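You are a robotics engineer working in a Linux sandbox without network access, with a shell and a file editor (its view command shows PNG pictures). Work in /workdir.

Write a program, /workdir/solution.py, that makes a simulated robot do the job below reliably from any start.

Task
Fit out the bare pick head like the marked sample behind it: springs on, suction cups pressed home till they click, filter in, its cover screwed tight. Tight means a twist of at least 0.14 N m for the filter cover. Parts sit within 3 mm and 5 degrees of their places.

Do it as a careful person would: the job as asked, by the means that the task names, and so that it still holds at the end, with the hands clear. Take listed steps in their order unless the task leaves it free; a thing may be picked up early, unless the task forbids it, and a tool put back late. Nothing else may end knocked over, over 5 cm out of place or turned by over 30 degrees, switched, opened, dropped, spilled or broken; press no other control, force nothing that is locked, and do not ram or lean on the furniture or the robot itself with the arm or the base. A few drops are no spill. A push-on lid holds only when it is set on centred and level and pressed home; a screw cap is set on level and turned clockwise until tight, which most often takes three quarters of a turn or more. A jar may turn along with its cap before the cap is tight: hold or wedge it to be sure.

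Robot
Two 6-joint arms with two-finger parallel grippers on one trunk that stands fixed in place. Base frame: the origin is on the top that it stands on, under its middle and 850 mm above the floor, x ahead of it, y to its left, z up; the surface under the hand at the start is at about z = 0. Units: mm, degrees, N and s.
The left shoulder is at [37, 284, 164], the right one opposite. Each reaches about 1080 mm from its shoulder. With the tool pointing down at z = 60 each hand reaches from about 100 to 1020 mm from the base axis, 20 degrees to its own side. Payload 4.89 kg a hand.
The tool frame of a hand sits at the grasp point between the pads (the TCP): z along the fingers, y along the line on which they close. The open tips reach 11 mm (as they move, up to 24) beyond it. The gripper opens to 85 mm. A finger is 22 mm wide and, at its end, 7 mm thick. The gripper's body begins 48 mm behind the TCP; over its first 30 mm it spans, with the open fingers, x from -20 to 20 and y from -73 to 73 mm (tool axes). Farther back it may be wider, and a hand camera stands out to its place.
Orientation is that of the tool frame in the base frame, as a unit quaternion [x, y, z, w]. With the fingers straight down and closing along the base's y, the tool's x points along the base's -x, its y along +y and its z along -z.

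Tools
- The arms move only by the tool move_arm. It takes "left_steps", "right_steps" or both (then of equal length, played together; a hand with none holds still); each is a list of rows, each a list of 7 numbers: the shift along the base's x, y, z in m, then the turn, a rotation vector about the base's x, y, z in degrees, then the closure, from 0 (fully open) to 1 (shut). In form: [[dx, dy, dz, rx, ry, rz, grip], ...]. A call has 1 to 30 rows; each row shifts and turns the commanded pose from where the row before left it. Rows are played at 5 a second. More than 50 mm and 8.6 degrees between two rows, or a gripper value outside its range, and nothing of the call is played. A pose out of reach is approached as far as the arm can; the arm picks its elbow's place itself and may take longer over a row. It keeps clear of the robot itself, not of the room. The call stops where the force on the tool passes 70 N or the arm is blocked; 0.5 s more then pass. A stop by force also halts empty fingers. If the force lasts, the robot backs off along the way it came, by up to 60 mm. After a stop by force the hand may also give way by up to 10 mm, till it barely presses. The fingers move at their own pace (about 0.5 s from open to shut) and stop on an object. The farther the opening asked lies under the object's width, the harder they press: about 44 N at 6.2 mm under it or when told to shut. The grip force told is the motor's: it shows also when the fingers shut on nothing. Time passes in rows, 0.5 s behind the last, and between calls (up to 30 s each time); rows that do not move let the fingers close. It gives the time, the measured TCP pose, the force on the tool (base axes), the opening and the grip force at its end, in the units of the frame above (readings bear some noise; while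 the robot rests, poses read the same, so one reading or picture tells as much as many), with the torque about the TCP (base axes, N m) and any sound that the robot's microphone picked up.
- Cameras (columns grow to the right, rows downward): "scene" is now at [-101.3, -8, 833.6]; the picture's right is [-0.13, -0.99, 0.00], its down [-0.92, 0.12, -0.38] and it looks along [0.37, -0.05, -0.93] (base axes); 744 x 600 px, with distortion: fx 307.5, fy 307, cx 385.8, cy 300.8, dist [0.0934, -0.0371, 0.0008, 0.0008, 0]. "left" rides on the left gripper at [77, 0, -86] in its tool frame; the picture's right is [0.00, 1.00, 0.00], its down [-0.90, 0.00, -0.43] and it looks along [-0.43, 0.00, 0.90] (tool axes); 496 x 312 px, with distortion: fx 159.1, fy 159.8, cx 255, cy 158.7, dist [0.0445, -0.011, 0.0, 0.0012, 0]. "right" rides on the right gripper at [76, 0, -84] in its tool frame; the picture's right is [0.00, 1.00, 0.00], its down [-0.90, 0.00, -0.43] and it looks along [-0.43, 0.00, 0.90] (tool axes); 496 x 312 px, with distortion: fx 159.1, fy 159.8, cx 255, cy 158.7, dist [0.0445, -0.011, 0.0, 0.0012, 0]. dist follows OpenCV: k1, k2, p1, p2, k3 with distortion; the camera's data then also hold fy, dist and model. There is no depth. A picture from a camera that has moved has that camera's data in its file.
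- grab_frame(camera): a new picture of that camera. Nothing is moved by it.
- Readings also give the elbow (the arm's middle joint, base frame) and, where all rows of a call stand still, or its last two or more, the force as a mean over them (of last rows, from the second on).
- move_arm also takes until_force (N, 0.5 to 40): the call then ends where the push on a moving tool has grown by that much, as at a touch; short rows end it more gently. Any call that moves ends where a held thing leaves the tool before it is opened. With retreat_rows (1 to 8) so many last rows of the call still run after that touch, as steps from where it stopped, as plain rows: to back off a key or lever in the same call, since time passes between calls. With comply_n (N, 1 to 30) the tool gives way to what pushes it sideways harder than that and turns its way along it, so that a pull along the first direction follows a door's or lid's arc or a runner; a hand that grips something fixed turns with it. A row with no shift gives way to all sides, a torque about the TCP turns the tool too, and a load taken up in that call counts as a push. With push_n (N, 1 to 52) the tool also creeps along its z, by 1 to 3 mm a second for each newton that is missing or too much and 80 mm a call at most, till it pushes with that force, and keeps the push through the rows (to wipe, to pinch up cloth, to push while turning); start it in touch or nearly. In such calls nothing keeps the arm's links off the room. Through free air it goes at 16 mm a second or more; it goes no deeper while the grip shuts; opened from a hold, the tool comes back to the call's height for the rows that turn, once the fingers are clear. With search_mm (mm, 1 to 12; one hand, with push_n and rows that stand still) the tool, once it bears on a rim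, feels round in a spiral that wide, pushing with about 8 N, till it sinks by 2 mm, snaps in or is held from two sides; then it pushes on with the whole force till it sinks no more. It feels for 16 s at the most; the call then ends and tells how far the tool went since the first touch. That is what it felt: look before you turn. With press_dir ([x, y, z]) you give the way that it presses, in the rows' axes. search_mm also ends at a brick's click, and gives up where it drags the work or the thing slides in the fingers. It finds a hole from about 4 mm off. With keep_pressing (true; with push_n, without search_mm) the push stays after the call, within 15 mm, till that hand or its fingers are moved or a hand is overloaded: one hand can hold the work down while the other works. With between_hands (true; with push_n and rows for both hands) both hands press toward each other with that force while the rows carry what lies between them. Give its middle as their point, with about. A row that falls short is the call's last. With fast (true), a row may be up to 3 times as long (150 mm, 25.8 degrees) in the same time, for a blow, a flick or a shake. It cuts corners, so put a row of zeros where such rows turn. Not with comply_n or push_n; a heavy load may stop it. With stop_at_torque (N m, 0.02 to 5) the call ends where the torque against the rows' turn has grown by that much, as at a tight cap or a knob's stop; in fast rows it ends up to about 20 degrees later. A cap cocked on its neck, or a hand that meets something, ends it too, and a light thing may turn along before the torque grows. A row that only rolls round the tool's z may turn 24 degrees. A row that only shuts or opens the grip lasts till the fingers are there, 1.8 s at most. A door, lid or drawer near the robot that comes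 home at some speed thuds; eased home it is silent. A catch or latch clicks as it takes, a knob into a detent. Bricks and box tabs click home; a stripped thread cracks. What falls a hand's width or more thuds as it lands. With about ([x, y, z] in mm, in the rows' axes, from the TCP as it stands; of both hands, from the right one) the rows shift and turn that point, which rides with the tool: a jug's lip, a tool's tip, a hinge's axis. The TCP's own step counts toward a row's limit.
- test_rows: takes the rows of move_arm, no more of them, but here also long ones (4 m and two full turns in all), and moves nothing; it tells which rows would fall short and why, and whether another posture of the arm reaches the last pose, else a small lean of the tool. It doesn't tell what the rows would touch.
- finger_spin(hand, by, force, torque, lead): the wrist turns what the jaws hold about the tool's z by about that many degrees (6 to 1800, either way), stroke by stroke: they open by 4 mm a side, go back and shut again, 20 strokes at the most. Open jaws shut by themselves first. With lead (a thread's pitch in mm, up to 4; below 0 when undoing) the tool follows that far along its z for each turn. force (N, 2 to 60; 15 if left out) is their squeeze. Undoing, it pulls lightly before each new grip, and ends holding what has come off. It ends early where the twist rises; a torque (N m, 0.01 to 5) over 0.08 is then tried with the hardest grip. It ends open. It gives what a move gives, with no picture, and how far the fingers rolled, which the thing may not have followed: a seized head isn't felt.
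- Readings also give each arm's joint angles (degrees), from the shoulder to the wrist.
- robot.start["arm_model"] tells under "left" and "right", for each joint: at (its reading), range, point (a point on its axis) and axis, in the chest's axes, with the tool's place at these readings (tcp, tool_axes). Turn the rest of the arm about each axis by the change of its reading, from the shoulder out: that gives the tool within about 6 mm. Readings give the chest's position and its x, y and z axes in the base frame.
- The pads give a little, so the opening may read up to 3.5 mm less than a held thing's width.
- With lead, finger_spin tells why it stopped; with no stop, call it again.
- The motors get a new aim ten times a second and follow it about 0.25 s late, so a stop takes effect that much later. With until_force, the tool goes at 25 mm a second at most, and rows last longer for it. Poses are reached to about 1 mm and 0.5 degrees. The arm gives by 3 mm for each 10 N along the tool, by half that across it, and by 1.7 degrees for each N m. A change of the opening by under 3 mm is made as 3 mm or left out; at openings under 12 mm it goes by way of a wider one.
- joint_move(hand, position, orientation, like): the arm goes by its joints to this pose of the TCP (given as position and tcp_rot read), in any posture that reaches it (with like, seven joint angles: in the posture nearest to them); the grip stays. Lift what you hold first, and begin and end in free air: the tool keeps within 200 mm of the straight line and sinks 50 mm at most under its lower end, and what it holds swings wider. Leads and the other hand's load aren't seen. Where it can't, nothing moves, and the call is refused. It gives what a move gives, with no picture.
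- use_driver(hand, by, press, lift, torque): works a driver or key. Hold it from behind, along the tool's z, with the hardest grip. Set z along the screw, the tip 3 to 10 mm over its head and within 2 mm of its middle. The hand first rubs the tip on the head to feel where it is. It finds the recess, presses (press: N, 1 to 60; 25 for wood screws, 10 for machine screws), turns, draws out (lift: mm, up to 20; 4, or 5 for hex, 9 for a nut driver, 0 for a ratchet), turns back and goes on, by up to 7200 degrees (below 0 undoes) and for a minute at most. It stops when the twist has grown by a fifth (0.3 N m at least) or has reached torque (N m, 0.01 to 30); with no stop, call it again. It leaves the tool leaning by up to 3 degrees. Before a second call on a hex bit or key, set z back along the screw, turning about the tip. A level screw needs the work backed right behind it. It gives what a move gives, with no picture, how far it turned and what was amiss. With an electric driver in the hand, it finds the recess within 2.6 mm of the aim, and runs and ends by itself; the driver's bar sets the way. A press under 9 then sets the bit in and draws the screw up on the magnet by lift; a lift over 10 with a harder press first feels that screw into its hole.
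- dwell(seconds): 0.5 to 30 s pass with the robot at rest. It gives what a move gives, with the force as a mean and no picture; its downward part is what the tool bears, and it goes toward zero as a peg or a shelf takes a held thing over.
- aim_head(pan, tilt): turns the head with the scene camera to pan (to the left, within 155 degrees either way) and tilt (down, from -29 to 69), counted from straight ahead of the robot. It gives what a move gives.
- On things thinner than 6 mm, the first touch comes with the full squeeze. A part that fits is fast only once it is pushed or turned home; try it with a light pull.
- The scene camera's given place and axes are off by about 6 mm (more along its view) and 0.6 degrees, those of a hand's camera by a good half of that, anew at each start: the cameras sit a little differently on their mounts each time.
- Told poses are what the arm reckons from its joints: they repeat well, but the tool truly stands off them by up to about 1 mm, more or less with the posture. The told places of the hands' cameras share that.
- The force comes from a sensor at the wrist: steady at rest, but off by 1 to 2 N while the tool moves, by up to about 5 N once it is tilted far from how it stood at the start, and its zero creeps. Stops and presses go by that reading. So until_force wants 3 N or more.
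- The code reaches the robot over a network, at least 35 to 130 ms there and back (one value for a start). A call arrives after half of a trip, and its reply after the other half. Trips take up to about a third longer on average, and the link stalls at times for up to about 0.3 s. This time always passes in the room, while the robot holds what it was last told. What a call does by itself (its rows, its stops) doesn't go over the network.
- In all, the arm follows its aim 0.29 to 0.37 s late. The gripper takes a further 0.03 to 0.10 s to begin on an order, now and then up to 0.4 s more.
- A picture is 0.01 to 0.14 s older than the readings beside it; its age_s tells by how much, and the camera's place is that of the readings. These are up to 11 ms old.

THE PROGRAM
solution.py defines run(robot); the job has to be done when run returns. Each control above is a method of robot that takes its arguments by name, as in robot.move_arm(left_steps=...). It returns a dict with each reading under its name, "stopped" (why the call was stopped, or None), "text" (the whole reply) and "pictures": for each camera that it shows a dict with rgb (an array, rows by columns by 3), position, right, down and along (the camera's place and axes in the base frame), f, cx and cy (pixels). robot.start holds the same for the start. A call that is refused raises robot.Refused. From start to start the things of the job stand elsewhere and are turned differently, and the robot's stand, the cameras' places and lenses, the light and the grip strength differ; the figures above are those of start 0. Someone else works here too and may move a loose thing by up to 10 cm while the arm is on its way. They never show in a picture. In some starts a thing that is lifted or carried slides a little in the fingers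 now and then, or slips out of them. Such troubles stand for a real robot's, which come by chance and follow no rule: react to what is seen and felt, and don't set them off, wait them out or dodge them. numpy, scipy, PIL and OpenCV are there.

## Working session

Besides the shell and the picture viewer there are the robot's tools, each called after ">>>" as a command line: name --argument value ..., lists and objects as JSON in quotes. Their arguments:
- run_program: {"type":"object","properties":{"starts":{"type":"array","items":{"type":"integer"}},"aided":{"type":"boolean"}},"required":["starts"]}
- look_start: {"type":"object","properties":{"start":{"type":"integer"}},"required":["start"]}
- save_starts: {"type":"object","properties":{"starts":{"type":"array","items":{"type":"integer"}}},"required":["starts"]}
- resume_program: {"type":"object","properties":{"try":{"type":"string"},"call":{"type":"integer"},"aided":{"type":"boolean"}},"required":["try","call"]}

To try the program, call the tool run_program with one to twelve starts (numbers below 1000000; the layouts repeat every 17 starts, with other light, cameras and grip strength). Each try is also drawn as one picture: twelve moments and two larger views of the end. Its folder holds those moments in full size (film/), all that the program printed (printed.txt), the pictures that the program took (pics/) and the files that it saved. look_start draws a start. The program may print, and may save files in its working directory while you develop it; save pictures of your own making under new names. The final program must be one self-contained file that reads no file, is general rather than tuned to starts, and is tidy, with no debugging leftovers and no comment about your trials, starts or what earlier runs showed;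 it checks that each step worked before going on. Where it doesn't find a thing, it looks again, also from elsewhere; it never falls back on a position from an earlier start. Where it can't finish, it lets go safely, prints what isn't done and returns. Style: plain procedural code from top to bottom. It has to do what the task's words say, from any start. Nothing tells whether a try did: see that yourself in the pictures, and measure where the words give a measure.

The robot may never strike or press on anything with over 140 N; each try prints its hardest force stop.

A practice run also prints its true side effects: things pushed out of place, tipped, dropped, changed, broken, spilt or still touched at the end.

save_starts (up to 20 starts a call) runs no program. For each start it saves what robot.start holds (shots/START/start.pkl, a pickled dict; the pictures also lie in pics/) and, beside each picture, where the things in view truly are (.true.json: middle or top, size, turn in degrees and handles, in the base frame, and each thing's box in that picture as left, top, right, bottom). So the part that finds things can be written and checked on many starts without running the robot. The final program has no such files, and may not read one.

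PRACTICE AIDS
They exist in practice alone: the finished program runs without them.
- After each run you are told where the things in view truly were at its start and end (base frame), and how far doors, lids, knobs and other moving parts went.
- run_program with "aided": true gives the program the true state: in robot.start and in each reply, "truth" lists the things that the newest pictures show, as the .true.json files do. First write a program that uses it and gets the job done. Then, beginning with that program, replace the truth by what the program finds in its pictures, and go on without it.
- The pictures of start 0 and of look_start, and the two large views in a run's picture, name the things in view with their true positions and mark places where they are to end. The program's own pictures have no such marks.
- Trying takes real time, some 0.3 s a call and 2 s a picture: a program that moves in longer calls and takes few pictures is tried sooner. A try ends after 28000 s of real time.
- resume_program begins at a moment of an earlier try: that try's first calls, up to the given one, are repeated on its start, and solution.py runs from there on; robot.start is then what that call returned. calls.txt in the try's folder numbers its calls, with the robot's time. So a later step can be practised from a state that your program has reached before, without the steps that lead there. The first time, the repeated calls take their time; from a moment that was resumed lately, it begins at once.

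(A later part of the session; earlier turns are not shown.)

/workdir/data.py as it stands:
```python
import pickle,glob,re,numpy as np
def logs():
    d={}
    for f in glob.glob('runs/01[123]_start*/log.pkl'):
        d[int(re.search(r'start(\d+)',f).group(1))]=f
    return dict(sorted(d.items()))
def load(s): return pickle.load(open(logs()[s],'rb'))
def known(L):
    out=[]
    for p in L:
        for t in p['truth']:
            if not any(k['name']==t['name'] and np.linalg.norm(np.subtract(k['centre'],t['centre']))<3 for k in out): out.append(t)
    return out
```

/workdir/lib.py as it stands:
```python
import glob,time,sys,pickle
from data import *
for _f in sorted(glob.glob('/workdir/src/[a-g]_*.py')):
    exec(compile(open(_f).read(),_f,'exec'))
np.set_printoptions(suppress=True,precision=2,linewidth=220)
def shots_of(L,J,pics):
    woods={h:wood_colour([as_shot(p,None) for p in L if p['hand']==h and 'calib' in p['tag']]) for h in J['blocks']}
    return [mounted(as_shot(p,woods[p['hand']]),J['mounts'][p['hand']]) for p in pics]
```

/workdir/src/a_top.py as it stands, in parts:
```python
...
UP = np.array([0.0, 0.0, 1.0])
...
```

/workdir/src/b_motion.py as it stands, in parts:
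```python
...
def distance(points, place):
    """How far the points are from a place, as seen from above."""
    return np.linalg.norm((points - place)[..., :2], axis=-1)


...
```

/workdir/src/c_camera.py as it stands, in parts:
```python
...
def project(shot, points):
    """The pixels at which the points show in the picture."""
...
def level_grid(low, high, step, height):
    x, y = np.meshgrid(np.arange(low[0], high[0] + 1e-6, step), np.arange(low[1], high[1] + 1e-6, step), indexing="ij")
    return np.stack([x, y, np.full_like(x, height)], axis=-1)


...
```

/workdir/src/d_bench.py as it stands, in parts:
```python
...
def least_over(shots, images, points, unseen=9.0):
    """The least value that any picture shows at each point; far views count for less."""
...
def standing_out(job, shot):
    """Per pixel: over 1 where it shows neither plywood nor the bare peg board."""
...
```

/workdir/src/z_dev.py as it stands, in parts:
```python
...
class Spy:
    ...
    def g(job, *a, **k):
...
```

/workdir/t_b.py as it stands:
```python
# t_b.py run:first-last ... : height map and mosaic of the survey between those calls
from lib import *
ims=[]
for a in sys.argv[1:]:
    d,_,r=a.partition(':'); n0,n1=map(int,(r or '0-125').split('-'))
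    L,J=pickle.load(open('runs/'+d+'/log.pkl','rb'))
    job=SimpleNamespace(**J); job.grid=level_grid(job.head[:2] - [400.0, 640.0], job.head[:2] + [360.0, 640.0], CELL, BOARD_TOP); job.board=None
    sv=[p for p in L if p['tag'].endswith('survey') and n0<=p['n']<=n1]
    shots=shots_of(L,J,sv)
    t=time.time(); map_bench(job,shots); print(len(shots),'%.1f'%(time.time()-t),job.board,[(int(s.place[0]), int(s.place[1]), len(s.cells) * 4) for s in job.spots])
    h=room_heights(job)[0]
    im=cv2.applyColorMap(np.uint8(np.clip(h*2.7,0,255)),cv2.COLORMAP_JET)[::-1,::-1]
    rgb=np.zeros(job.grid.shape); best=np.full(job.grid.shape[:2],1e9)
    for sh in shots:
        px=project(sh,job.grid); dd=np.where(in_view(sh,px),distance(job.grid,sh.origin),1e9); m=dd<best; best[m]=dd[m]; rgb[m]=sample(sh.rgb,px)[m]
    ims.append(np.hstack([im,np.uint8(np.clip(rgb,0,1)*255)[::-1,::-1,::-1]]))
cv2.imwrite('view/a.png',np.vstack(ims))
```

>>> run_program --starts '[22,35,36,37,38,40,41,43,45,46]' --aided true

```text
start 22: the program ran to its end; ended at 1170 s after 827 calls; force stops 0; side effects: none; picture: runs/055_start22/film.png
truly, at the start (base frame, mm): spindle spring middle [331.0, 257.0, 23.0], turned -96.0 degrees; spindle spring middle [309.0, 227.0, 23.0], turned -78.0 degrees; spindle spring middle [233.0, 150.0, 15.0], turned -71.0 degrees; filter cartridge middle [150.0, 7.0, 13.0], turned 173.0 degrees; suction cup middle [207.0, -198.0, 10.0], turned -53.0 degrees; suction cup middle [279.0, -241.0, 10.0], turned -82.0 degrees; suction cup middle [262.0, -163.0, 10.0], turned 55.0 degrees; filter cover middle [186.0, -121.0, 19.0], turned -106.0 degrees; main switch middle [528.0, -295.0, 66.0], turned to 90.0 degrees (shut 0.0, open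 90.0); speed dial middle [528.0, -375.0, 66.0], turned to 0.0 degrees (shut -60.0, open 60.0); start button middle [462.0, -295.0, 62.0], slid to -0.0 (shut 0.0, open 4.0); direction switch middle [528.0, -455.0, 66.0], turned to 45.0 degrees (shut -45.0, open 45.0); stop button middle [462.0, -375.0, 62.0], slid to -0.0 (shut 0.0, open 4.0); zero button middle [462.0, -455.0, 62.0], slid to -0.0 (shut 0.0, open 4.0); copper contact middle [500.0, 354.0, 5.0], turned 81.0 degrees; copper contact middle [470.0, 354.0, 5.0], turned 97.0 degrees
truly, at the end (base frame, mm): spindle spring middle [275.0, 78.0, 43.0], turned -157.0 degrees; spindle spring middle [275.0, 26.0, 43.0], turned 108.0 degrees; spindle spring middle [275.0, -26.0, 43.0], turned -111.0 degrees; filter cartridge middle [275.0, -78.0, 48.0], turned 153.0 degrees; suction cup middle [275.0, 26.0, 68.0], turned 75.0 degrees; suction cup middle [275.0, 78.0, 68.0], turned -58.0 degrees; suction cup middle [275.0, -26.0, 68.0], turned 83.0 degrees; filter cover middle [275.0, -78.0, 48.0], turned 56.0 degrees; emergency stop middle [460.0, -560.0, 78.0], slid to 0.0 (shut 0.0, open 8.0); parts scale tare button middle [394.0, -995.0, 19.0], slid to -0.0 (shut 0.0, open 2.0)
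truly, parts that move: main switch turns from 0 (shut) to 90 (open) degrees: 90 at the start, 90 to 90 on the way, 90 at the end; speed dial turns from -60 (shut) to 60 (open) degrees: 0 at the start, 0 to 0 on the way, 0 at the end; start button slides from 0 (shut) to 4 (open) mm: -0 at the start, -0 to -0 on the way, -0 at the end; direction switch turns from -45 (shut) to 45 (open) degrees: 45 at the start, 45 to 45 on the way, 45 at the end; stop button slides from 0 (shut) to 4 (open) mm: -0 at the start, -0 to -0 on the way, -0 at the end; zero button slides from 0 (shut) to 4 (open) mm: -0 at the start, -0 to -0 on the way, -0 at the end; emergency stop slides from 0 (shut) to 8 (open) mm: 0 at the start, 0 to 0 on the way, 0 at the end; hood lamp switch turns from 0 (shut) to 90 (open) degrees: 90 at the start, 90 to 90 on the way, 90 at the end
dropped; trying again
dropped; trying again
dropped; trying again
dropped; trying again
dropped; trying again

start 35: the program ran to its end; ended at 2039 s after 1715 calls; force stops 0; side effects: none; picture: runs/055_start35/film.png
truly, at the start (base frame, mm): spindle spring middle [249.0, 404.0, 15.0], turned -76.0 degrees; spindle spring middle [300.0, 289.0, 23.0], turned -85.0 degrees; spindle spring middle [293.0, 241.0, 23.0], turned 44.0 degrees; filter cartridge middle [116.0, 220.0, 13.0], turned 110.0 degrees; suction cup middle [176.0, -160.0, 10.0], turned -90.0 degrees; suction cup middle [318.0, -220.0, 10.0], turned -71.0 degrees; suction cup middle [237.0, -124.0, 10.0], turned -97.0 degrees; filter cover middle [353.0, -81.0, 19.0], turned -92.0 degrees; copper contact middle [500.0, 505.0, 5.0], turned -90.0 degrees; copper contact middle [500.0, 471.0, 5.0], turned 81.0 degrees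; copper contact middle [470.0, 506.0, 5.0], turned -80.0 degrees; copper contact middle [500.0, 438.0, 5.0], turned -95.0 degrees; copper contact middle [470.0, 471.0, 5.0], turned 85.0 degrees; blue parts tray middle [470.0, 455.0, 14.0], turned -90.0 degrees; copper contact middle [470.0, 439.0, 5.0], turned -81.0 degrees; copper contact middle [440.0, 503.0, 5.0], turned -84.0 degrees
truly, at the end (base frame, mm): spindle spring middle [275.0, 128.0, 43.0], turned -149.0 degrees; spindle spring middle [275.0, 24.0, 43.0], turned -168.0 degrees; spindle spring middle [275.0, 76.0, 43.0], turned 21.0 degrees; filter cartridge middle [275.0, -28.0, 48.0], turned 85.0 degrees; suction cup middle [275.0, 76.0, 68.0], turned -90.0 degrees; suction cup middle [275.0, 128.0, 68.0], turned -15.0 degrees; suction cup middle [275.0, 24.0, 68.0], turned 134.0 degrees; filter cover middle [370.0, -113.0, 19.0], turned -112.0 degrees; parts scale tare button middle [394.0, -945.0, 19.0], slid to -0.0 (shut 0.0, open 2.0); parts scale middle [480.0, -890.0, 9.0], turned -90.0 degrees
truly, parts that move: start button slides from 0 (shut) to 4 (open) mm: -0 at the start, -0 to -0 on the way, -0 at the end; main switch turns from 0 (shut) to 90 (open) degrees: 90 at the start, 90 to 90 on the way, 90 at the end; stop button slides from 0 (shut) to 4 (open) mm: -0 at the start, -0 to -0 on the way, -0 at the end; speed dial turns from -60 (shut) to 60 (open) degrees: 0 at the start, 0 to 0 on the way, 0 at the end; direction switch turns from -45 (shut) to 45 (open) degrees: 45 at the start, 45 to 45 on the way, 45 at the end; zero button slides from 0 (shut) to 4 (open) mm: -0 at the start, -0 to -0 on the way, -0 at the end; emergency stop slides from 0 (shut) to 8 (open) mm: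 0 at the start, 0 to 0 on the way, 0 at the end; hood lamp switch turns from 0 (shut) to 90 (open) degrees: 90 at the start, 90 to 90 on the way, 90 at the end
dropped; trying again
dropped; trying again
dropped; trying again
dropped; trying again
dropped; trying again
dropped; trying again
no cover is to be seen within reach; trying again
no cover is to be seen within reach; trying again
no cover is to be seen within reach; trying again
no cover is to be seen within reach; trying again
no cover is to be seen within reach; trying again
no cover is to be seen within reach; trying again
no cover is to be seen within reach; trying again
Stopped: the cover could not be fitted. Not fitted: cover.

start 36: the program ran to its end; ended at 1116 s after 813 calls; force stops 0; side effects: none; picture: runs/055_start36/film.png
truly, at the start (base frame, mm): spindle spring middle [202.0, 249.0, 23.0], turned -91.0 degrees; spindle spring middle [204.0, 169.0, 23.0], turned 138.0 degrees; spindle spring middle [123.0, 49.0, 15.0], turned 18.0 degrees; filter cartridge middle [341.0, -47.0, 13.0], turned 27.0 degrees; suction cup middle [149.0, -114.0, 10.0], turned 137.0 degrees; suction cup middle [120.0, -193.0, 10.0], turned -127.0 degrees; filter cover middle [334.0, -191.0, 19.0], turned -156.0 degrees; speed dial middle [528.0, -375.0, 66.0], turned to 0.0 degrees (shut -60.0, open 60.0); main switch middle [528.0, -295.0, 66.0], turned to 90.0 degrees (shut 0.0, open 90.0); direction switch middle [528.0, -455.0, 66.0], turned to 45.0 degrees (shut -45.0, open 45.0); stop button middle [462.0, -375.0, 62.0], slid to -0.0 (shut 0.0, open 4.0); start button middle [462.0, -295.0, 62.0], slid to -0.0 (shut 0.0, open 4.0); zero button middle [462.0, -455.0,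 62.0], slid to -0.0 (shut 0.0, open 4.0); hood lamp switch middle [528.0, -560.0, 66.0], turned to 90.0 degrees (shut 0.0, open 90.0); emergency stop middle [460.0, -560.0, 78.0], slid to 0.0 (shut 0.0, open 8.0); copper contact middle [500.0, 354.0, 5.0], turned 81.0 degrees
truly, at the end (base frame, mm): spindle spring middle [275.0, -25.0, 43.0], turned -122.0 degrees; spindle spring middle [275.0, 79.0, 43.0], turned 108.0 degrees; spindle spring middle [275.0, 27.0, 43.0], turned 81.0 degrees; filter cartridge middle [275.0, -77.0, 48.0], turned 84.0 degrees; suction cup middle [275.0, 26.0, 68.0], turned 150.0 degrees; suction cup middle [275.0, 78.0, 68.0], turned 44.0 degrees; suction cup middle [275.0, -26.0, 68.0], turned -47.0 degrees; filter cover middle [275.0, -78.0, 48.0], turned -113.0 degrees; emergency stop middle [460.0, -560.0, 78.0], slid to 0.0 (shut 0.0, open 8.0); parts scale tare button middle [394.0, -995.0, 19.0], slid to -0.0 (shut 0.0, open 2.0)
truly, parts that move: speed dial turns from -60 (shut) to 60 (open) degrees: 0 at the start, 0 to 0 on the way, 0 at the end; main switch turns from 0 (shut) to 90 (open) degrees: 90 at the start, 90 to 90 on the way, 90 at the end; direction switch turns from -45 (shut) to 45 (open) degrees: 45 at the start, 45 to 45 on the way, 45 at the end; stop button slides from 0 (shut) to 4 (open) mm: -0 at the start, -0 to -0 on the way, -0 at the end; start button slides from 0 (shut) to 4 (open) mm: -0 at the start, -0 to -0 on the way, -0 at the end; zero button slides from 0 (shut) to 4 (open) mm: -0 at the start, -0 to -0 on the way, -0 at the end; hood lamp switch turns from 0 (shut) to 90 (open) degrees: 90 at the start, 90 to 90 on the way, 90 at the end; emergency stop slides from 0 (shut) to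 8 (open) mm: 0 at the start, 0 to 0 on the way, 0 at the end
dropped; trying again
dropped; trying again
dropped; trying again
dropped; trying again
dropped; trying again
dropped; trying again

start 37: the program ran to its end; ended at 1172 s after 801 calls; force stops 0; side effects: none; picture: runs/055_start37/film.png
truly, at the start (base frame, mm): spindle spring middle [257.0, 447.0, 15.0], turned 155.0 degrees; spindle spring middle [146.0, 291.0, 23.0], turned 32.0 degrees; spindle spring middle [135.0, 195.0, 23.0], turned -91.0 degrees; filter cartridge middle [361.0, 389.0, 13.0], turned 165.0 degrees; suction cup middle [115.0, -43.0, 10.0], turned -96.0 degrees; suction cup middle [221.0, -132.0, 10.0], turned -93.0 degrees; suction cup middle [301.0, -121.0, 10.0], turned -72.0 degrees; filter cover middle [352.0, -179.0, 19.0], turned -25.0 degrees; tarnished contact middle [465.0, -41.0, 5.0], turned -95.0 degrees; tarnished contact middle [465.0, -75.0, 5.0], turned 80.0 degrees; yellow rework tray middle [450.0, -90.0, 14.0], turned -90.0 degrees; tarnished contact middle [430.0, -107.0, 5.0], turned -90.0 degrees; bare pick head middle [275.0, 50.0, 37.0], turned -90.0 degrees; tarnished contact middle [438.0, -139.0, 5.0], turned 86.0 degrees; copper contact middle [675.0, -19.0, 7.0], turned -91.0 degrees; copper contact middle [440.0, 503.0, 5.0], turned -84.0 degrees
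truly, at the end (base frame, mm): spindle spring middle [275.0, 76.0, 43.0], turned 34.0 degrees; spindle spring middle [275.0, 24.0, 43.0], turned -171.0 degrees; spindle spring middle [275.0, 128.0, 43.0], turned -145.0 degrees; filter cartridge middle [275.0, -27.0, 48.0], turned -15.0 degrees; suction cup middle [275.0, 76.0, 68.0], turned 179.0 degrees; suction cup middle [275.0, 24.0, 68.0], turned -104.0 degrees; suction cup middle [275.0, 128.0, 68.0], turned -46.0 degrees; filter cover middle [275.0, -28.0, 47.0], turned 6.0 degrees; parts scale tare button middle [394.0, -945.0, 19.0], slid to -0.0 (shut 0.0, open 2.0); parts scale middle [480.0, -890.0, 9.0], turned -90.0 degrees
truly, parts that move: start button slides from 0 (shut) to 4 (open) mm: -0 at the start, -0 to -0 on the way, -0 at the end; main switch turns from 0 (shut) to 90 (open) degrees: 90 at the start, 90 to 90 on the way, 90 at the end; stop button slides from 0 (shut) to 4 (open) mm: -0 at the start, -0 to -0 on the way, -0 at the end; speed dial turns from -60 (shut) to 60 (open) degrees: 0 at the start, 0 to 0 on the way, 0 at the end; direction switch turns from -45 (shut) to 45 (open) degrees: 45 at the start, 45 to 45 on the way, 45 at the end; zero button slides from 0 (shut) to 4 (open) mm: -0 at the start, -0 to -0 on the way, -0 at the end; emergency stop slides from 0 (shut) to 8 (open) mm: 0 at the start, 0 to 0 on the way, 0 at the end; hood lamp switch turns from 0 (shut) to 90 (open) degrees: 90 at the start, 90 to 90 on the way, 90 at the end
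dropped; trying again
dropped; trying again
dropped; trying again
dropped; trying again
dropped; trying again

start 38: the program ran to its end; ended at 1813 s after 1521 calls; force stops 0; side effects: none; picture: runs/055_start38/film.png
truly, at the start (base frame, mm): spindle spring middle [239.0, 260.0, 23.0], turned -114.0 degrees; spindle spring middle [217.0, 204.0, 23.0], turned -105.0 degrees; spindle spring middle [203.0, 177.0, 23.0], turned -114.0 degrees; filter cartridge middle [314.0, 189.0, 13.0], turned -94.0 degrees; suction cup middle [186.0, -106.0, 10.0], turned -123.0 degrees; suction cup middle [236.0, -235.0, 10.0], turned -96.0 degrees; suction cup middle [199.0, -247.0, 10.0], turned 103.0 degrees; filter cover middle [271.0, -189.0, 19.0], turned 171.0 degrees; main switch middle [528.0, -295.0, 66.0], turned to 90.0 degrees (shut 0.0, open 90.0); start button middle [462.0, -295.0, 62.0], slid to -0.0 (shut 0.0, open 4.0); speed dial middle [528.0, -375.0, 66.0], turned to 0.0 degrees (shut -60.0, open 60.0); copper contact middle [500.0, 354.0, 5.0], turned 81.0 degrees; copper contact middle [500.0, 388.0, 5.0], turned -95.0 degrees; stop button middle [462.0, -375.0, 62.0], slid to -0.0 (shut 0.0, open 4.0); copper contact middle [470.0, 354.0, 5.0], turned 97.0 degrees; copper contact middle [500.0, 421.0, 5.0], turned 81.0 degrees
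truly, at the end (base frame, mm): spindle spring middle [275.0, 79.0, 43.0], turned -158.0 degrees; spindle spring middle [275.0, -26.0, 43.0], turned -151.0 degrees; spindle spring middle [275.0, 27.0, 43.0], turned -161.0 degrees; filter cartridge middle [314.0, 189.0, 13.0], turned -94.0 degrees; suction cup middle [275.0, 26.0, 68.0], turned -121.0 degrees; suction cup middle [275.0, 78.0, 68.0], turned -90.0 degrees; suction cup middle [282.0, 48.0, 38.0], turned 115.0 degrees; filter cover middle [271.0, -189.0, 19.0], turned 171.0 degrees; emergency stop middle [460.0, -560.0, 78.0], slid to 0.0 (shut 0.0, open 8.0); parts scale tare button middle [394.0, -995.0, 19.0], slid to -0.0 (shut 0.0, open 2.0)
truly, parts that move: main switch turns from 0 (shut) to 90 (open) degrees: 90 at the start, 90 to 90 on the way, 90 at the end; start button slides from 0 (shut) to 4 (open) mm: -0 at the start, -0 to -0 on the way, -0 at the end; speed dial turns from -60 (shut) to 60 (open) degrees: 0 at the start, 0 to 0 on the way, 0 at the end; stop button slides from 0 (shut) to 4 (open) mm: -0 at the start, -0 to -0 on the way, -0 at the end; emergency stop slides from 0 (shut) to 8 (open) mm: 0 at the start, 0 to 0 on the way, 0 at the end; zero button slides from 0 (shut) to 4 (open) mm: -0 at the start, -0 to -0 on the way, -0 at the end; direction switch turns from -45 (shut) to 45 (open) degrees: 45 at the start, 45 to 45 on the way, 45 at the end; hood lamp switch turns from 0 (shut) to 90 (open) degrees: 90 at the start, 90 to 90 on the way, 90 at the end
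dropped; trying again
dropped; trying again
dropped; trying again
no cup is to be seen within reach; trying again
no cup is to be seen within reach; trying again
no cup is to be seen within reach; trying again
no cup is to be seen within reach; trying again
no cup is to be seen within reach; trying again
no cup is to be seen within reach; trying again
no cup is to be seen within reach; trying again
no cup is to be seen within reach; trying again
Stopped: the cup could not be fitted. Not fitted: cup, filter, cover.

start 40: the program ran to its end; ended at 1331 s after 880 calls; force stops 0; side effects: none; picture: runs/055_start40/film.png
truly, at the start (base frame, mm): spindle spring middle [138.0, 228.0, 23.0], turned -13.0 degrees; spindle spring middle [172.0, 211.0, 23.0], turned -66.0 degrees; filter cartridge middle [311.0, 3.0, 13.0], turned -19.0 degrees; suction cup middle [138.0, 3.0, 10.0], turned -81.0 degrees; suction cup middle [103.0, -154.0, 10.0], turned -123.0 degrees; suction cup middle [197.0, -271.0, 10.0], turned -85.0 degrees; filter cover middle [264.0, -214.0, 19.0], turned -107.0 degrees; tarnished contact middle [415.0, -41.0, 5.0], turned -95.0 degrees; tarnished contact middle [415.0, -75.0, 5.0], turned 80.0 degrees; yellow rework tray middle [400.0, -90.0, 14.0], turned -90.0 degrees; tarnished contact middle [380.0, -107.0, 5.0], turned -90.0 degrees; copper contact middle [625.0, -19.0, 7.0], turned -91.0 degrees; tarnished contact middle [388.0, -139.0, 5.0], turned 86.0 degrees; copper contact middle [450.0, 471.0, 5.0], turned 81.0 degrees; copper contact middle [450.0, 505.0, 5.0], turned -90.0 degrees; main switch middle [478.0, -245.0, 66.0], turned to 90.0 degrees (shut 0.0, open 90.0)
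truly, at the end (base frame, mm): spindle spring middle [225.0, 24.0, 43.0], turned 19.0 degrees; spindle spring middle [225.0, 128.0, 43.0], turned -58.0 degrees; spindle spring middle [225.0, 77.0, 43.0], turned 78.0 degrees; filter cartridge middle [225.0, -27.0, 48.0], turned -49.0 degrees; suction cup middle [225.0, 128.0, 68.0], turned -163.0 degrees; suction cup middle [225.0, 76.0, 68.0], turned -107.0 degrees; suction cup middle [225.0, 24.0, 68.0], turned -53.0 degrees; filter cover middle [225.0, -28.0, 48.0], turned 137.0 degrees; parts scale tare button middle [344.0, -945.0, 19.0], slid to -0.0 (shut 0.0, open 2.0); parts scale middle [430.0, -890.0, 9.0], turned -90.0 degrees; emergency stop middle [410.0, -510.0, 78.0], slid to 0.0 (shut 0.0, open 8.0); steel parts dish middle [210.0, -1090.0, 21.0], turned -90.0 degrees
truly, parts that move: main switch turns from 0 (shut) to 90 (open) degrees: 90 at the start, 90 to 90 on the way, 90 at the end; start button slides from 0 (shut) to 4 (open) mm: -0 at the start, -0 to -0 on the way, -0 at the end; emergency stop slides from 0 (shut) to 8 (open) mm: 0 at the start, 0 to 0 on the way, 0 at the end; stop button slides from 0 (shut) to 4 (open) mm: -0 at the start, -0 to -0 on the way, -0 at the end; speed dial turns from -60 (shut) to 60 (open) degrees: 0 at the start, 0 to 0 on the way, 0 at the end; direction switch turns from -45 (shut) to 45 (open) degrees: 45 at the start, 45 to 45 on the way, 45 at the end; zero button slides from 0 (shut) to 4 (open) mm: -0 at the start, -0 to -0 on the way, -0 at the end; hood lamp switch turns from 0 (shut) to 90 (open) degrees: 90 at the start, 90 to 90 on the way, 90 at the end
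dropped; trying again
dropped; trying again
dropped; trying again
dropped; trying again
dropped; trying again

start 41: the program ran to its end; ended at 1157 s after 877 calls; force stops 0; side effects: none; picture: runs/055_start41/film.png
truly, at the start (base frame, mm): spindle spring middle [252.0, 354.0, 15.0], turned 110.0 degrees; spindle spring middle [295.0, 236.0, 23.0], turned -74.0 degrees; spindle spring middle [316.0, 151.0, 7.0], turned 16.0 degrees; filter cartridge middle [183.0, 227.0, 13.0], turned 169.0 degrees; suction cup middle [159.0, -126.0, 10.0], turned -59.0 degrees; suction cup middle [259.0, -260.0, 10.0], turned 42.0 degrees; suction cup middle [89.0, -263.0, 10.0], turned -85.0 degrees; filter cover middle [332.0, -207.0, 19.0], turned -99.0 degrees; main switch middle [528.0, -295.0, 66.0], turned to 90.0 degrees (shut 0.0, open 90.0); start button middle [462.0, -295.0, 62.0], slid to -0.0 (shut 0.0, open 4.0); tarnished contact middle [465.0, -125.0, 5.0], turned 80.0 degrees; tarnished contact middle [465.0, -91.0, 5.0], turned -95.0 degrees; yellow rework tray middle [450.0, -140.0, 14.0], turned -90.0 degrees; tarnished contact middle [430.0, -157.0, 5.0], turned -90.0 degrees; copper contact middle [500.0, 354.0, 5.0], turned 81.0 degrees; tarnished contact middle [438.0, -189.0, 5.0], turned 86.0 degrees
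truly, at the end (base frame, mm): spindle spring middle [275.0, 77.0, 43.0], turned 32.0 degrees; filter cartridge middle [275.0, -79.0, 48.0], turned 139.0 degrees; suction cup middle [275.0, 78.0, 68.0], turned -60.0 degrees; suction cup middle [275.0, 26.0, 68.0], turned 88.0 degrees; suction cup middle [275.0, -26.0, 68.0], turned -91.0 degrees; filter cover middle [275.0, -78.0, 48.0], turned -55.0 degrees; emergency stop middle [460.0, -560.0, 78.0], slid to 0.0 (shut 0.0, open 8.0); parts scale tare button middle [394.0, -995.0, 19.0], slid to -0.0 (shut 0.0, open 2.0)
truly, parts that move: main switch turns from 0 (shut) to 90 (open) degrees: 90 at the start, 90 to 90 on the way, 90 at the end; start button slides from 0 (shut) to 4 (open) mm: -0 at the start, -0 to -0 on the way, -0 at the end; emergency stop slides from 0 (shut) to 8 (open) mm: 0 at the start, 0 to 0 on the way, 0 at the end; stop button slides from 0 (shut) to 4 (open) mm: -0 at the start, -0 to -0 on the way, -0 at the end; speed dial turns from -60 (shut) to 60 (open) degrees: 0 at the start, 0 to 0 on the way, 0 at the end; zero button slides from 0 (shut) to 4 (open) mm: -0 at the start, -0 to -0 on the way, -0 at the end; direction switch turns from -45 (shut) to 45 (open) degrees: 45 at the start, 45 to 45 on the way, 45 at the end; hood lamp switch turns from 0 (shut) to 90 (open) degrees: 90 at the start, 90 to 90 on the way, 90 at the end
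dropped; trying again
dropped; trying again
dropped; trying again
dropped; trying again
dropped; trying again

start 43: the program ran to its end; ended at 1285 s after 901 calls; force stops 0; side effects: none; picture: runs/055_start43/film.png
truly, at the start (base frame, mm): spindle spring middle [303.0, 339.0, 23.0], turned -21.0 degrees; spindle spring middle [311.0, 292.0, 23.0], turned -104.0 degrees; spindle spring middle [299.0, 248.0, 23.0], turned -104.0 degrees; filter cartridge middle [154.0, 132.0, 13.0], turned -140.0 degrees; suction cup middle [179.0, -7.0, 10.0], turned -94.0 degrees; suction cup middle [191.0, -197.0, 10.0], turned -68.0 degrees; suction cup middle [190.0, -115.0, 10.0], turned -111.0 degrees; filter cover middle [283.0, -167.0, 19.0], turned -100.0 degrees; tarnished contact middle [465.0, -41.0, 5.0], turned -95.0 degrees; copper contact middle [500.0, 505.0, 5.0], turned -90.0 degrees; copper contact middle [500.0, 471.0, 5.0], turned 81.0 degrees; copper contact middle [470.0, 506.0, 5.0], turned -80.0 degrees; tarnished contact middle [465.0, -75.0, 5.0], turned 80.0 degrees; copper contact middle [500.0, 438.0, 5.0], turned -95.0 degrees; copper contact middle [470.0, 471.0, 5.0], turned 85.0 degrees; blue parts tray middle [470.0, 455.0, 14.0], turned -90.0 degrees
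truly, at the end (base frame, mm): spindle spring middle [275.0, 76.0, 43.0], turned -97.0 degrees; spindle spring middle [275.0, 128.0, 43.0], turned -173.0 degrees; spindle spring middle [275.0, 24.0, 43.0], turned -166.0 degrees; filter cartridge middle [274.0, -28.0, 48.0], turned -167.0 degrees; suction cup middle [275.0, 24.0, 68.0], turned -107.0 degrees; suction cup middle [275.0, 76.0, 68.0], turned -58.0 degrees; suction cup middle [275.0, 128.0, 68.0], turned 14.0 degrees; filter cover middle [275.0, -28.0, 47.0], turned -102.0 degrees; parts scale tare button middle [394.0, -945.0, 19.0], slid to -0.0 (shut 0.0, open 2.0); parts scale middle [480.0, -890.0, 9.0], turned -90.0 degrees
truly, parts that move: start button slides from 0 (shut) to 4 (open) mm: -0 at the start, -0 to -0 on the way, -0 at the end; main switch turns from 0 (shut) to 90 (open) degrees: 90 at the start, 90 to 90 on the way, 90 at the end; stop button slides from 0 (shut) to 4 (open) mm: -0 at the start, -0 to -0 on the way, -0 at the end; speed dial turns from -60 (shut) to 60 (open) degrees: 0 at the start, 0 to 0 on the way, 0 at the end; zero button slides from 0 (shut) to 4 (open) mm: -0 at the start, -0 to -0 on the way, -0 at the end; direction switch turns from -45 (shut) to 45 (open) degrees: 45 at the start, 45 to 45 on the way, 45 at the end; emergency stop slides from 0 (shut) to 8 (open) mm: 0 at the start, 0 to 0 on the way, 0 at the end; hood lamp switch turns from 0 (shut) to 90 (open) degrees: 90 at the start, 90 to 90 on the way, 90 at the end
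dropped; trying again
dropped; trying again
dropped; trying again
dropped; trying again
dropped; trying again
dropped; trying again

start 45: the program ran to its end; ended at 1722 s after 1417 calls; force stops 0; side effects: none; picture: runs/055_start45/film.png
truly, at the start (base frame, mm): spindle spring middle [239.0, 421.0, 7.0], turned 28.0 degrees; spindle spring middle [271.0, 335.0, 23.0], turned -60.0 degrees; spindle spring middle [294.0, 296.0, 23.0], turned -60.0 degrees; filter cartridge middle [83.0, 265.0, 13.0], turned 22.0 degrees; suction cup middle [197.0, 33.0, 10.0], turned -53.0 degrees; suction cup middle [334.0, -179.0, 10.0], turned -81.0 degrees; suction cup middle [93.0, -142.0, 10.0], turned 44.0 degrees; filter cover middle [292.0, -114.0, 19.0], turned -112.0 degrees; tarnished contact middle [465.0, 9.0, 5.0], turned -95.0 degrees; tarnished contact middle [465.0, -25.0, 5.0], turned 80.0 degrees; yellow rework tray middle [450.0, -40.0, 14.0], turned -90.0 degrees; tarnished contact middle [430.0, -57.0, 5.0], turned -90.0 degrees; copper contact middle [440.0, 553.0, 5.0], turned -84.0 degrees; copper contact middle [440.0, 521.0, 5.0], turned 86.0 degrees; copper contact middle [470.0, 556.0, 5.0], turned -80.0 degrees; copper contact middle [440.0, 490.0, 5.0], turned -92.0 degrees
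truly, at the end (base frame, mm): spindle spring middle [275.0, 126.0, 43.0], turned -20.0 degrees; spindle spring middle [276.0, 178.0, 43.0], turned -149.0 degrees; spindle spring middle [275.0, 74.0, 43.0], turned 127.0 degrees; filter cartridge middle [275.0, 21.0, 48.0], turned -119.0 degrees; suction cup middle [275.0, 74.0, 68.0], turned -138.0 degrees; suction cup middle [275.0, 126.0, 68.0], turned -37.0 degrees; suction cup middle [275.0, 178.0, 68.0], turned -45.0 degrees; filter cover middle [275.0, 22.0, 47.0], turned -150.0 degrees; parts scale tare button middle [394.0, -895.0, 19.0], slid to -0.0 (shut 0.0, open 2.0); steel parts dish middle [260.0, -1040.0, 21.0], turned -90.0 degrees; parts scale middle [480.0, -840.0, 9.0], turned -90.0 degrees
truly, parts that move: start button slides from 0 (shut) to 4 (open) mm: -0 at the start, -0 to -0 on the way, -0 at the end; parts scale tare button slides from 0 (shut) to 2 (open) mm: -0 at the start, -0 to -0 on the way, -0 at the end; main switch turns from 0 (shut) to 90 (open) degrees: 90 at the start, 90 to 90 on the way, 90 at the end; stop button slides from 0 (shut) to 4 (open) mm: -0 at the start, -0 to -0 on the way, -0 at the end; speed dial turns from -60 (shut) to 60 (open) degrees: 0 at the start, 0 to 0 on the way, 0 at the end; direction switch turns from -45 (shut) to 45 (open) degrees: 45 at the start, 45 to 45 on the way, 45 at the end; zero button slides from 0 (shut) to 4 (open) mm: -0 at the start, -0 to -0 on the way, -0 at the end; emergency stop slides from 0 (shut) to 8 (open) mm: 0 at the start, 0 to 0 on the way, 0 at the end
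dropped; trying again
dropped; trying again
the spring does not go on; trying again
the spring cannot be brought to its place; trying again
dropped; trying again
dropped; trying again
the cup has slipped out of the fingers; trying again
dropped; trying again
dropped; trying again

start 46: the program ran to its end; ended at 1279 s after 959 calls; force stops 0; side effects: none; picture: runs/055_start46/film.png
truly, at the start (base frame, mm): spindle spring middle [277.0, 654.0, 15.0], turned -159.0 degrees; spindle spring middle [269.0, 541.0, 23.0], turned -82.0 degrees; spindle spring middle [338.0, 392.0, 15.0], turned 104.0 degrees; filter cartridge middle [123.0, 685.0, 13.0], turned -32.0 degrees; suction cup middle [355.0, 229.0, 10.0], turned -175.0 degrees; suction cup middle [364.0, 120.0, 10.0], turned -115.0 degrees; suction cup middle [110.0, 4.0, 10.0], turned 95.0 degrees; filter cover middle [362.0, 45.0, 19.0], turned -145.0 degrees; start button middle [462.0, 5.0, 62.0], slid to -0.0 (shut 0.0, open 4.0); main switch middle [528.0, 5.0, 66.0], turned to 90.0 degrees (shut 0.0, open 90.0); stop button middle [462.0, -75.0, 62.0], slid to -0.0 (shut 0.0, open 4.0); tarnished contact middle [438.0, 111.0, 5.0], turned 86.0 degrees; speed dial middle [528.0, -75.0, 66.0], turned to 0.0 degrees (shut -60.0, open 60.0); tarnished contact middle [430.0, 143.0, 5.0], turned -90.0 degrees; yellow rework tray middle [450.0, 160.0, 14.0], turned -90.0 degrees; copper contact middle [440.0, 656.0, 5.0], turned 81.0 degrees
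truly, at the end (base frame, mm): spindle spring middle [275.0, 326.0, 43.0], turned -175.0 degrees; spindle spring middle [275.0, 378.0, 43.0], turned -82.0 degrees; spindle spring middle [275.0, 274.0, 43.0], turned -52.0 degrees; filter cartridge middle [275.0, 222.0, 48.0], turned 50.0 degrees; suction cup middle [275.0, 274.0, 68.0], turned 138.0 degrees; suction cup middle [275.0, 378.0, 68.0], turned -104.0 degrees; suction cup middle [275.0, 326.0, 68.0], turned 30.0 degrees; filter cover middle [275.0, 222.0, 48.0], turned 24.0 degrees; steel parts dish middle [260.0, -840.0, 21.0], turned -90.0 degrees; parts scale tare button middle [394.0, -695.0, 19.0], slid to -0.0 (shut 0.0, open 2.0); peg board middle [269.0, 541.0, 9.0], turned -82.0 degrees
truly, parts that move: start button slides from 0 (shut) to 4 (open) mm: -0 at the start, -0 to -0 on the way, -0 at the end; main switch turns from 0 (shut) to 90 (open) degrees: 90 at the start, 90 to 90 on the way, 90 at the end; stop button slides from 0 (shut) to 4 (open) mm: -0 at the start, -0 to -0 on the way, -0 at the end; speed dial turns from -60 (shut) to 60 (open) degrees: 0 at the start, 0 to 0 on the way, 0 at the end; zero button slides from 0 (shut) to 4 (open) mm: -0 at the start, -0 to -0 on the way, -0 at the end; emergency stop slides from 0 (shut) to 8 (open) mm: 0 at the start, 0 to 0 on the way, 0 at the end; direction switch turns from -45 (shut) to 45 (open) degrees: 45 at the start, 45 to 45 on the way, 45 at the end; hood lamp switch turns from 0 (shut) to 90 (open) degrees: 90 at the start, 90 to 90 on the way, 90 at the end
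dropped; trying again
dropped; trying again
dropped; trying again
dropped; trying again
the filter is no longer where it was; trying again
dropped; trying again
dropped; trying again
```

```bash
cd /workdir; grep -A14 "DROP cover" runs/055_start35/notes.txt | cut -c1-230; echo; grep -B5 -A12 "does not go on" runs/055_start45/notes.txt | cut -c1-230; grep "DROP" runs/055_start38/notes.txt
```

```text
DROP cover at [316.3 -53.  150. ]
  # 823 mount RAISED Mishap('dropped') []
 #828-831 t1082 is_on right cover -78.0 -> False dev 
 #831-876 t1124 survey 1 -> None board ([299.2 289.6   8. ] 96.0) spots [(33, 45, 68), (45, 33, 68), (75, 333, 68), (101, -350, 200), (110, 354, 472), (473, 541, 284), (303, 244, 0), (299, 289, 0), (294, 334, 0)]
  #876-880 t1124 inspect left -> False None at [110.7 354.4]
  #882-887 t1135 inspect right -> False None at [110.7 354.4]
  #887-890 t1140 inspect left -> True None at [473.8 541.6]
  #892-895 t1144 inspect right -> False None at [ 101.3 -350.2]
  #895-903 t1144 inspect left -> False None at [ 101.3 -350.2]
  #903-906 t1152 inspect left -> True None at [33.2 45.6]
  #906-909 t1154 inspect left -> True None at [45.2 33.6]
  #909-913 t1154 inspect left -> False None at [ 75.2 333.6]
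  #915-926 t1173 inspect right -> True None at [ 75.2 333.6]
  #930-933 t1189 inspect left -> True None at [303.9 244.8]
  #933-936 t1191 inspect left -> True None at [299.2 289.6]

  #317-320 t330 inspect left -> True None at [247.  374.3]
  #320-326 t335 inspect left -> True <spring [238.1 420.8   6.8] [-0.4  0.9  0. ]> at [238.1 420.8]
  #326-340 t354 pick left <spring <spring [238.1 420.8   6.8] [-0.4  0.9  0. ]>> -> True <spring [-4.1 -0.  22.2] 45.0> w 14.1 F 34 yaw -64 tilt 45
  #340-342 t360 carry left 50.0 -> [255.6 125.5  55.8] yaw 0 tilt -45
     # 343 true in hand spr [-3.9  0.  22. ] tilt 179 model [-4.1 -0.  22.2]
  # 437 mount RAISED Mishap('the spring does not go on') [96, 94, 96, 96, 96, 95, 96, 96, 96, 96, 96, 96, 96]
  #439-441 t465 carry left 14.0 -> [171.5 100.5  25.6] yaw -90 tilt 45
 #439-445 t472 put_down left -> None 
 #445-448 t475 is_on left spring 26.0 -> False dev 
 #448-504 t517 survey 1 -> None board ([269.5 335.3   8. ] 120.0) spots [(92, -142, 388), (196, 32, 364), (333, -179, 376), (68, 337, 88), (82, 266, 512), (99, -342, 68), (102, 349, 128), (117, -360, 380), (129, -479, 992), (171, 
  #506-509 t531 inspect left -> True None at [292.  296.3]
  #509-512 t533 inspect left -> True None at [269.5 335.3]
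  #512-515 t536 inspect left -> True None at [247.  374.3]
  #515-518 t539 inspect left -> True <spring [325.7 375.3   6.8] [0.5 0.9 0. ]> at [325.7 375.3]
  #518-526 t552 pick left <spring <spring [325.7 375.3   6.8] [0.5 0.9 0. ]>> -> True <spring [-2.2 -0.  22.1] 55.0> w 14.1 F 26 yaw 60 tilt 35
   # 526 carry RAISED Mishap('the spring cannot be brought to its place') 
  #528-530 t561 carry left 14.0 -> [174.7 -59.2  26.7] yaw -105 tilt 35
 #528-534 t568 put_down left -> None 
DROP spring at [225.1 144.9 150. ]
DROP spring at [230.8 138.6 150. ]
DROP cup at [278.7  80.6 150. ]
```

```bash
cd /workdir; sed -i "s/job.board=None$/job.board=None; job.lasting=np.ones(job.grid.shape[:2],bool)/" t_b.py; python t_b.py 055_start35:0-125 055_start35:831-876 | cut -c1-300; python - <<'EOF'
import pickle
L,J=pickle.load(open('/workdir/runs/055_start35/log.pkl','rb'))
print({(tuple(t['centre']),t['tilt']) for p in L if p['n']>831 for t in p['truth'] if 'cover' in t['name']})
EOF
```

```text
14 8.3 (array([299.96, 289.3 ,   8.  ]), np.float64(96.0)) [(177, -161, 384), (236, -124, 396), (318, -221, 392), (116, 223, 516), (248, 403, 196), (295, 240, 240), (302, 288, 164), (352, -80, 824), (295, 334, 0)]
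14 9.6 (array([299.96, 289.3 ,   8.  ]), np.float64(96.0)) [(304, 244, 0), (299, 289, 0), (295, 334, 0)]
{((370.0, -113.0, 19.0), 180)}
```

View /workdir/view/a.png

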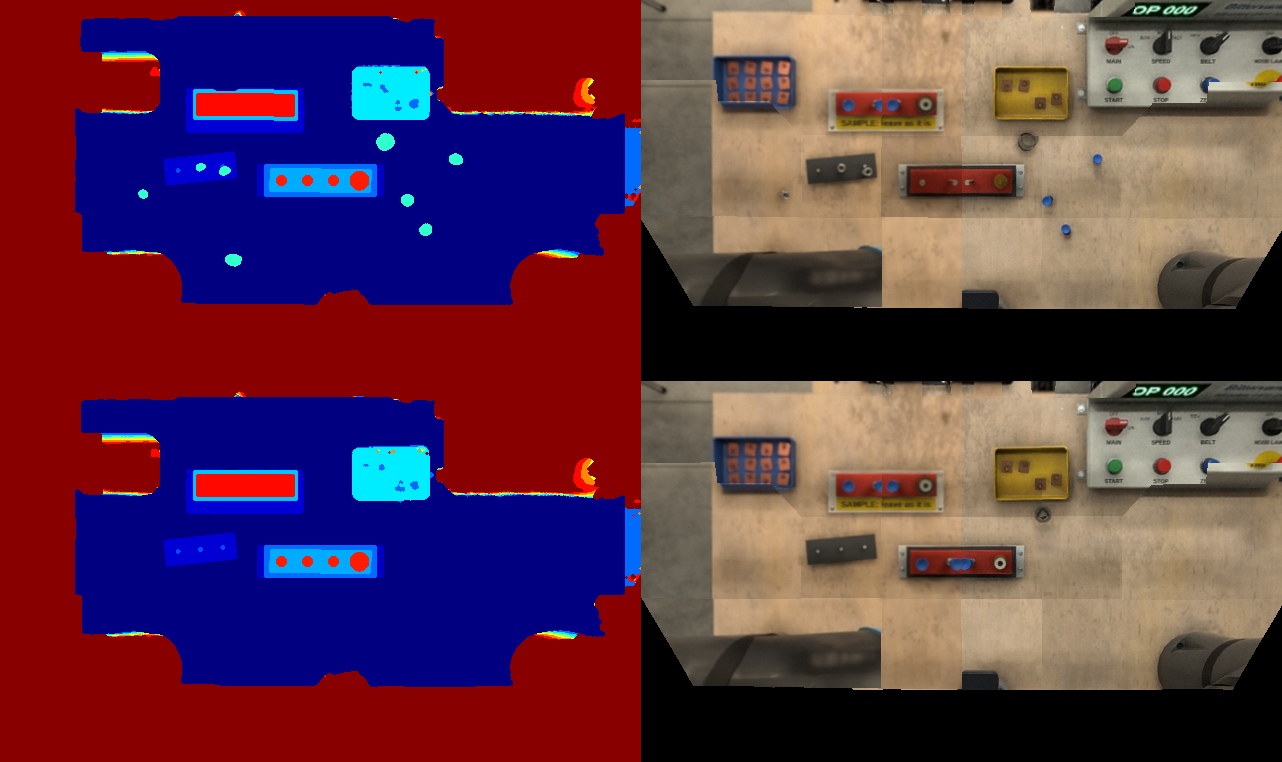

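```bash
cd /workdir; cat > t_s.py <<'EOF'
from lib import *
d='055_start35'; P=np.array([370,-113.,0])
L,J=pickle.load(open('runs/'+d+'/log.pkl','rb'))
job=SimpleNamespace(**J); job.board=None
groups=[]; last=False
for p in L:
    s=p['tag'].endswith('survey')
    if s and not last: groups.append([])
    if s: groups[-1].append(p)
    last=s
groups=[g for g in groups if g[0]['n']>831][:2]
grid=level_grid(P[:2]-50,P[:2]+50,2.0,0)
rows=[]
for sv in groups:
    shots=shots_of(L,J,sv); images=[standing_out(job,s) for s in shots]
    row=[]
    for h in (2,8,16,24,30,34):
        v=least_over(shots,images,grid+h*UP)
        row.append(cv2.resize(cv2.applyColorMap(np.uint8(np.clip(v/2,0,1)*255),cv2.COLORMAP_JET)[::-1,::-1],(200,200),interpolation=0))
    rows.append(np.hstack(row))
shots=shots_of(L,J,groups[0]); r1=[];r2=[]
for s in sorted(shots,key=lambda s:distance(s.origin,P))[:6]:
    u,v=project(s,P+19*UP).astype(int); 
    c=lambda im: cv2.resize(cv2.getRectSubPix(np.float32(im),(50,50),(float(u),float(v))),(200,200),interpolation=0)
    r1.append(np.uint8(c(s.rgb)[...,::-1]*255)); r2.append(cv2.applyColorMap(np.uint8(np.clip(c(standing_out(job,s))/2,0,1)*255),cv2.COLORMAP_JET))
cv2.imwrite('view/a.png',np.vstack(rows+[np.hstack(r1),np.hstack(r2)]))
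EOF
python t_s.py
```

```text
(no output)
```

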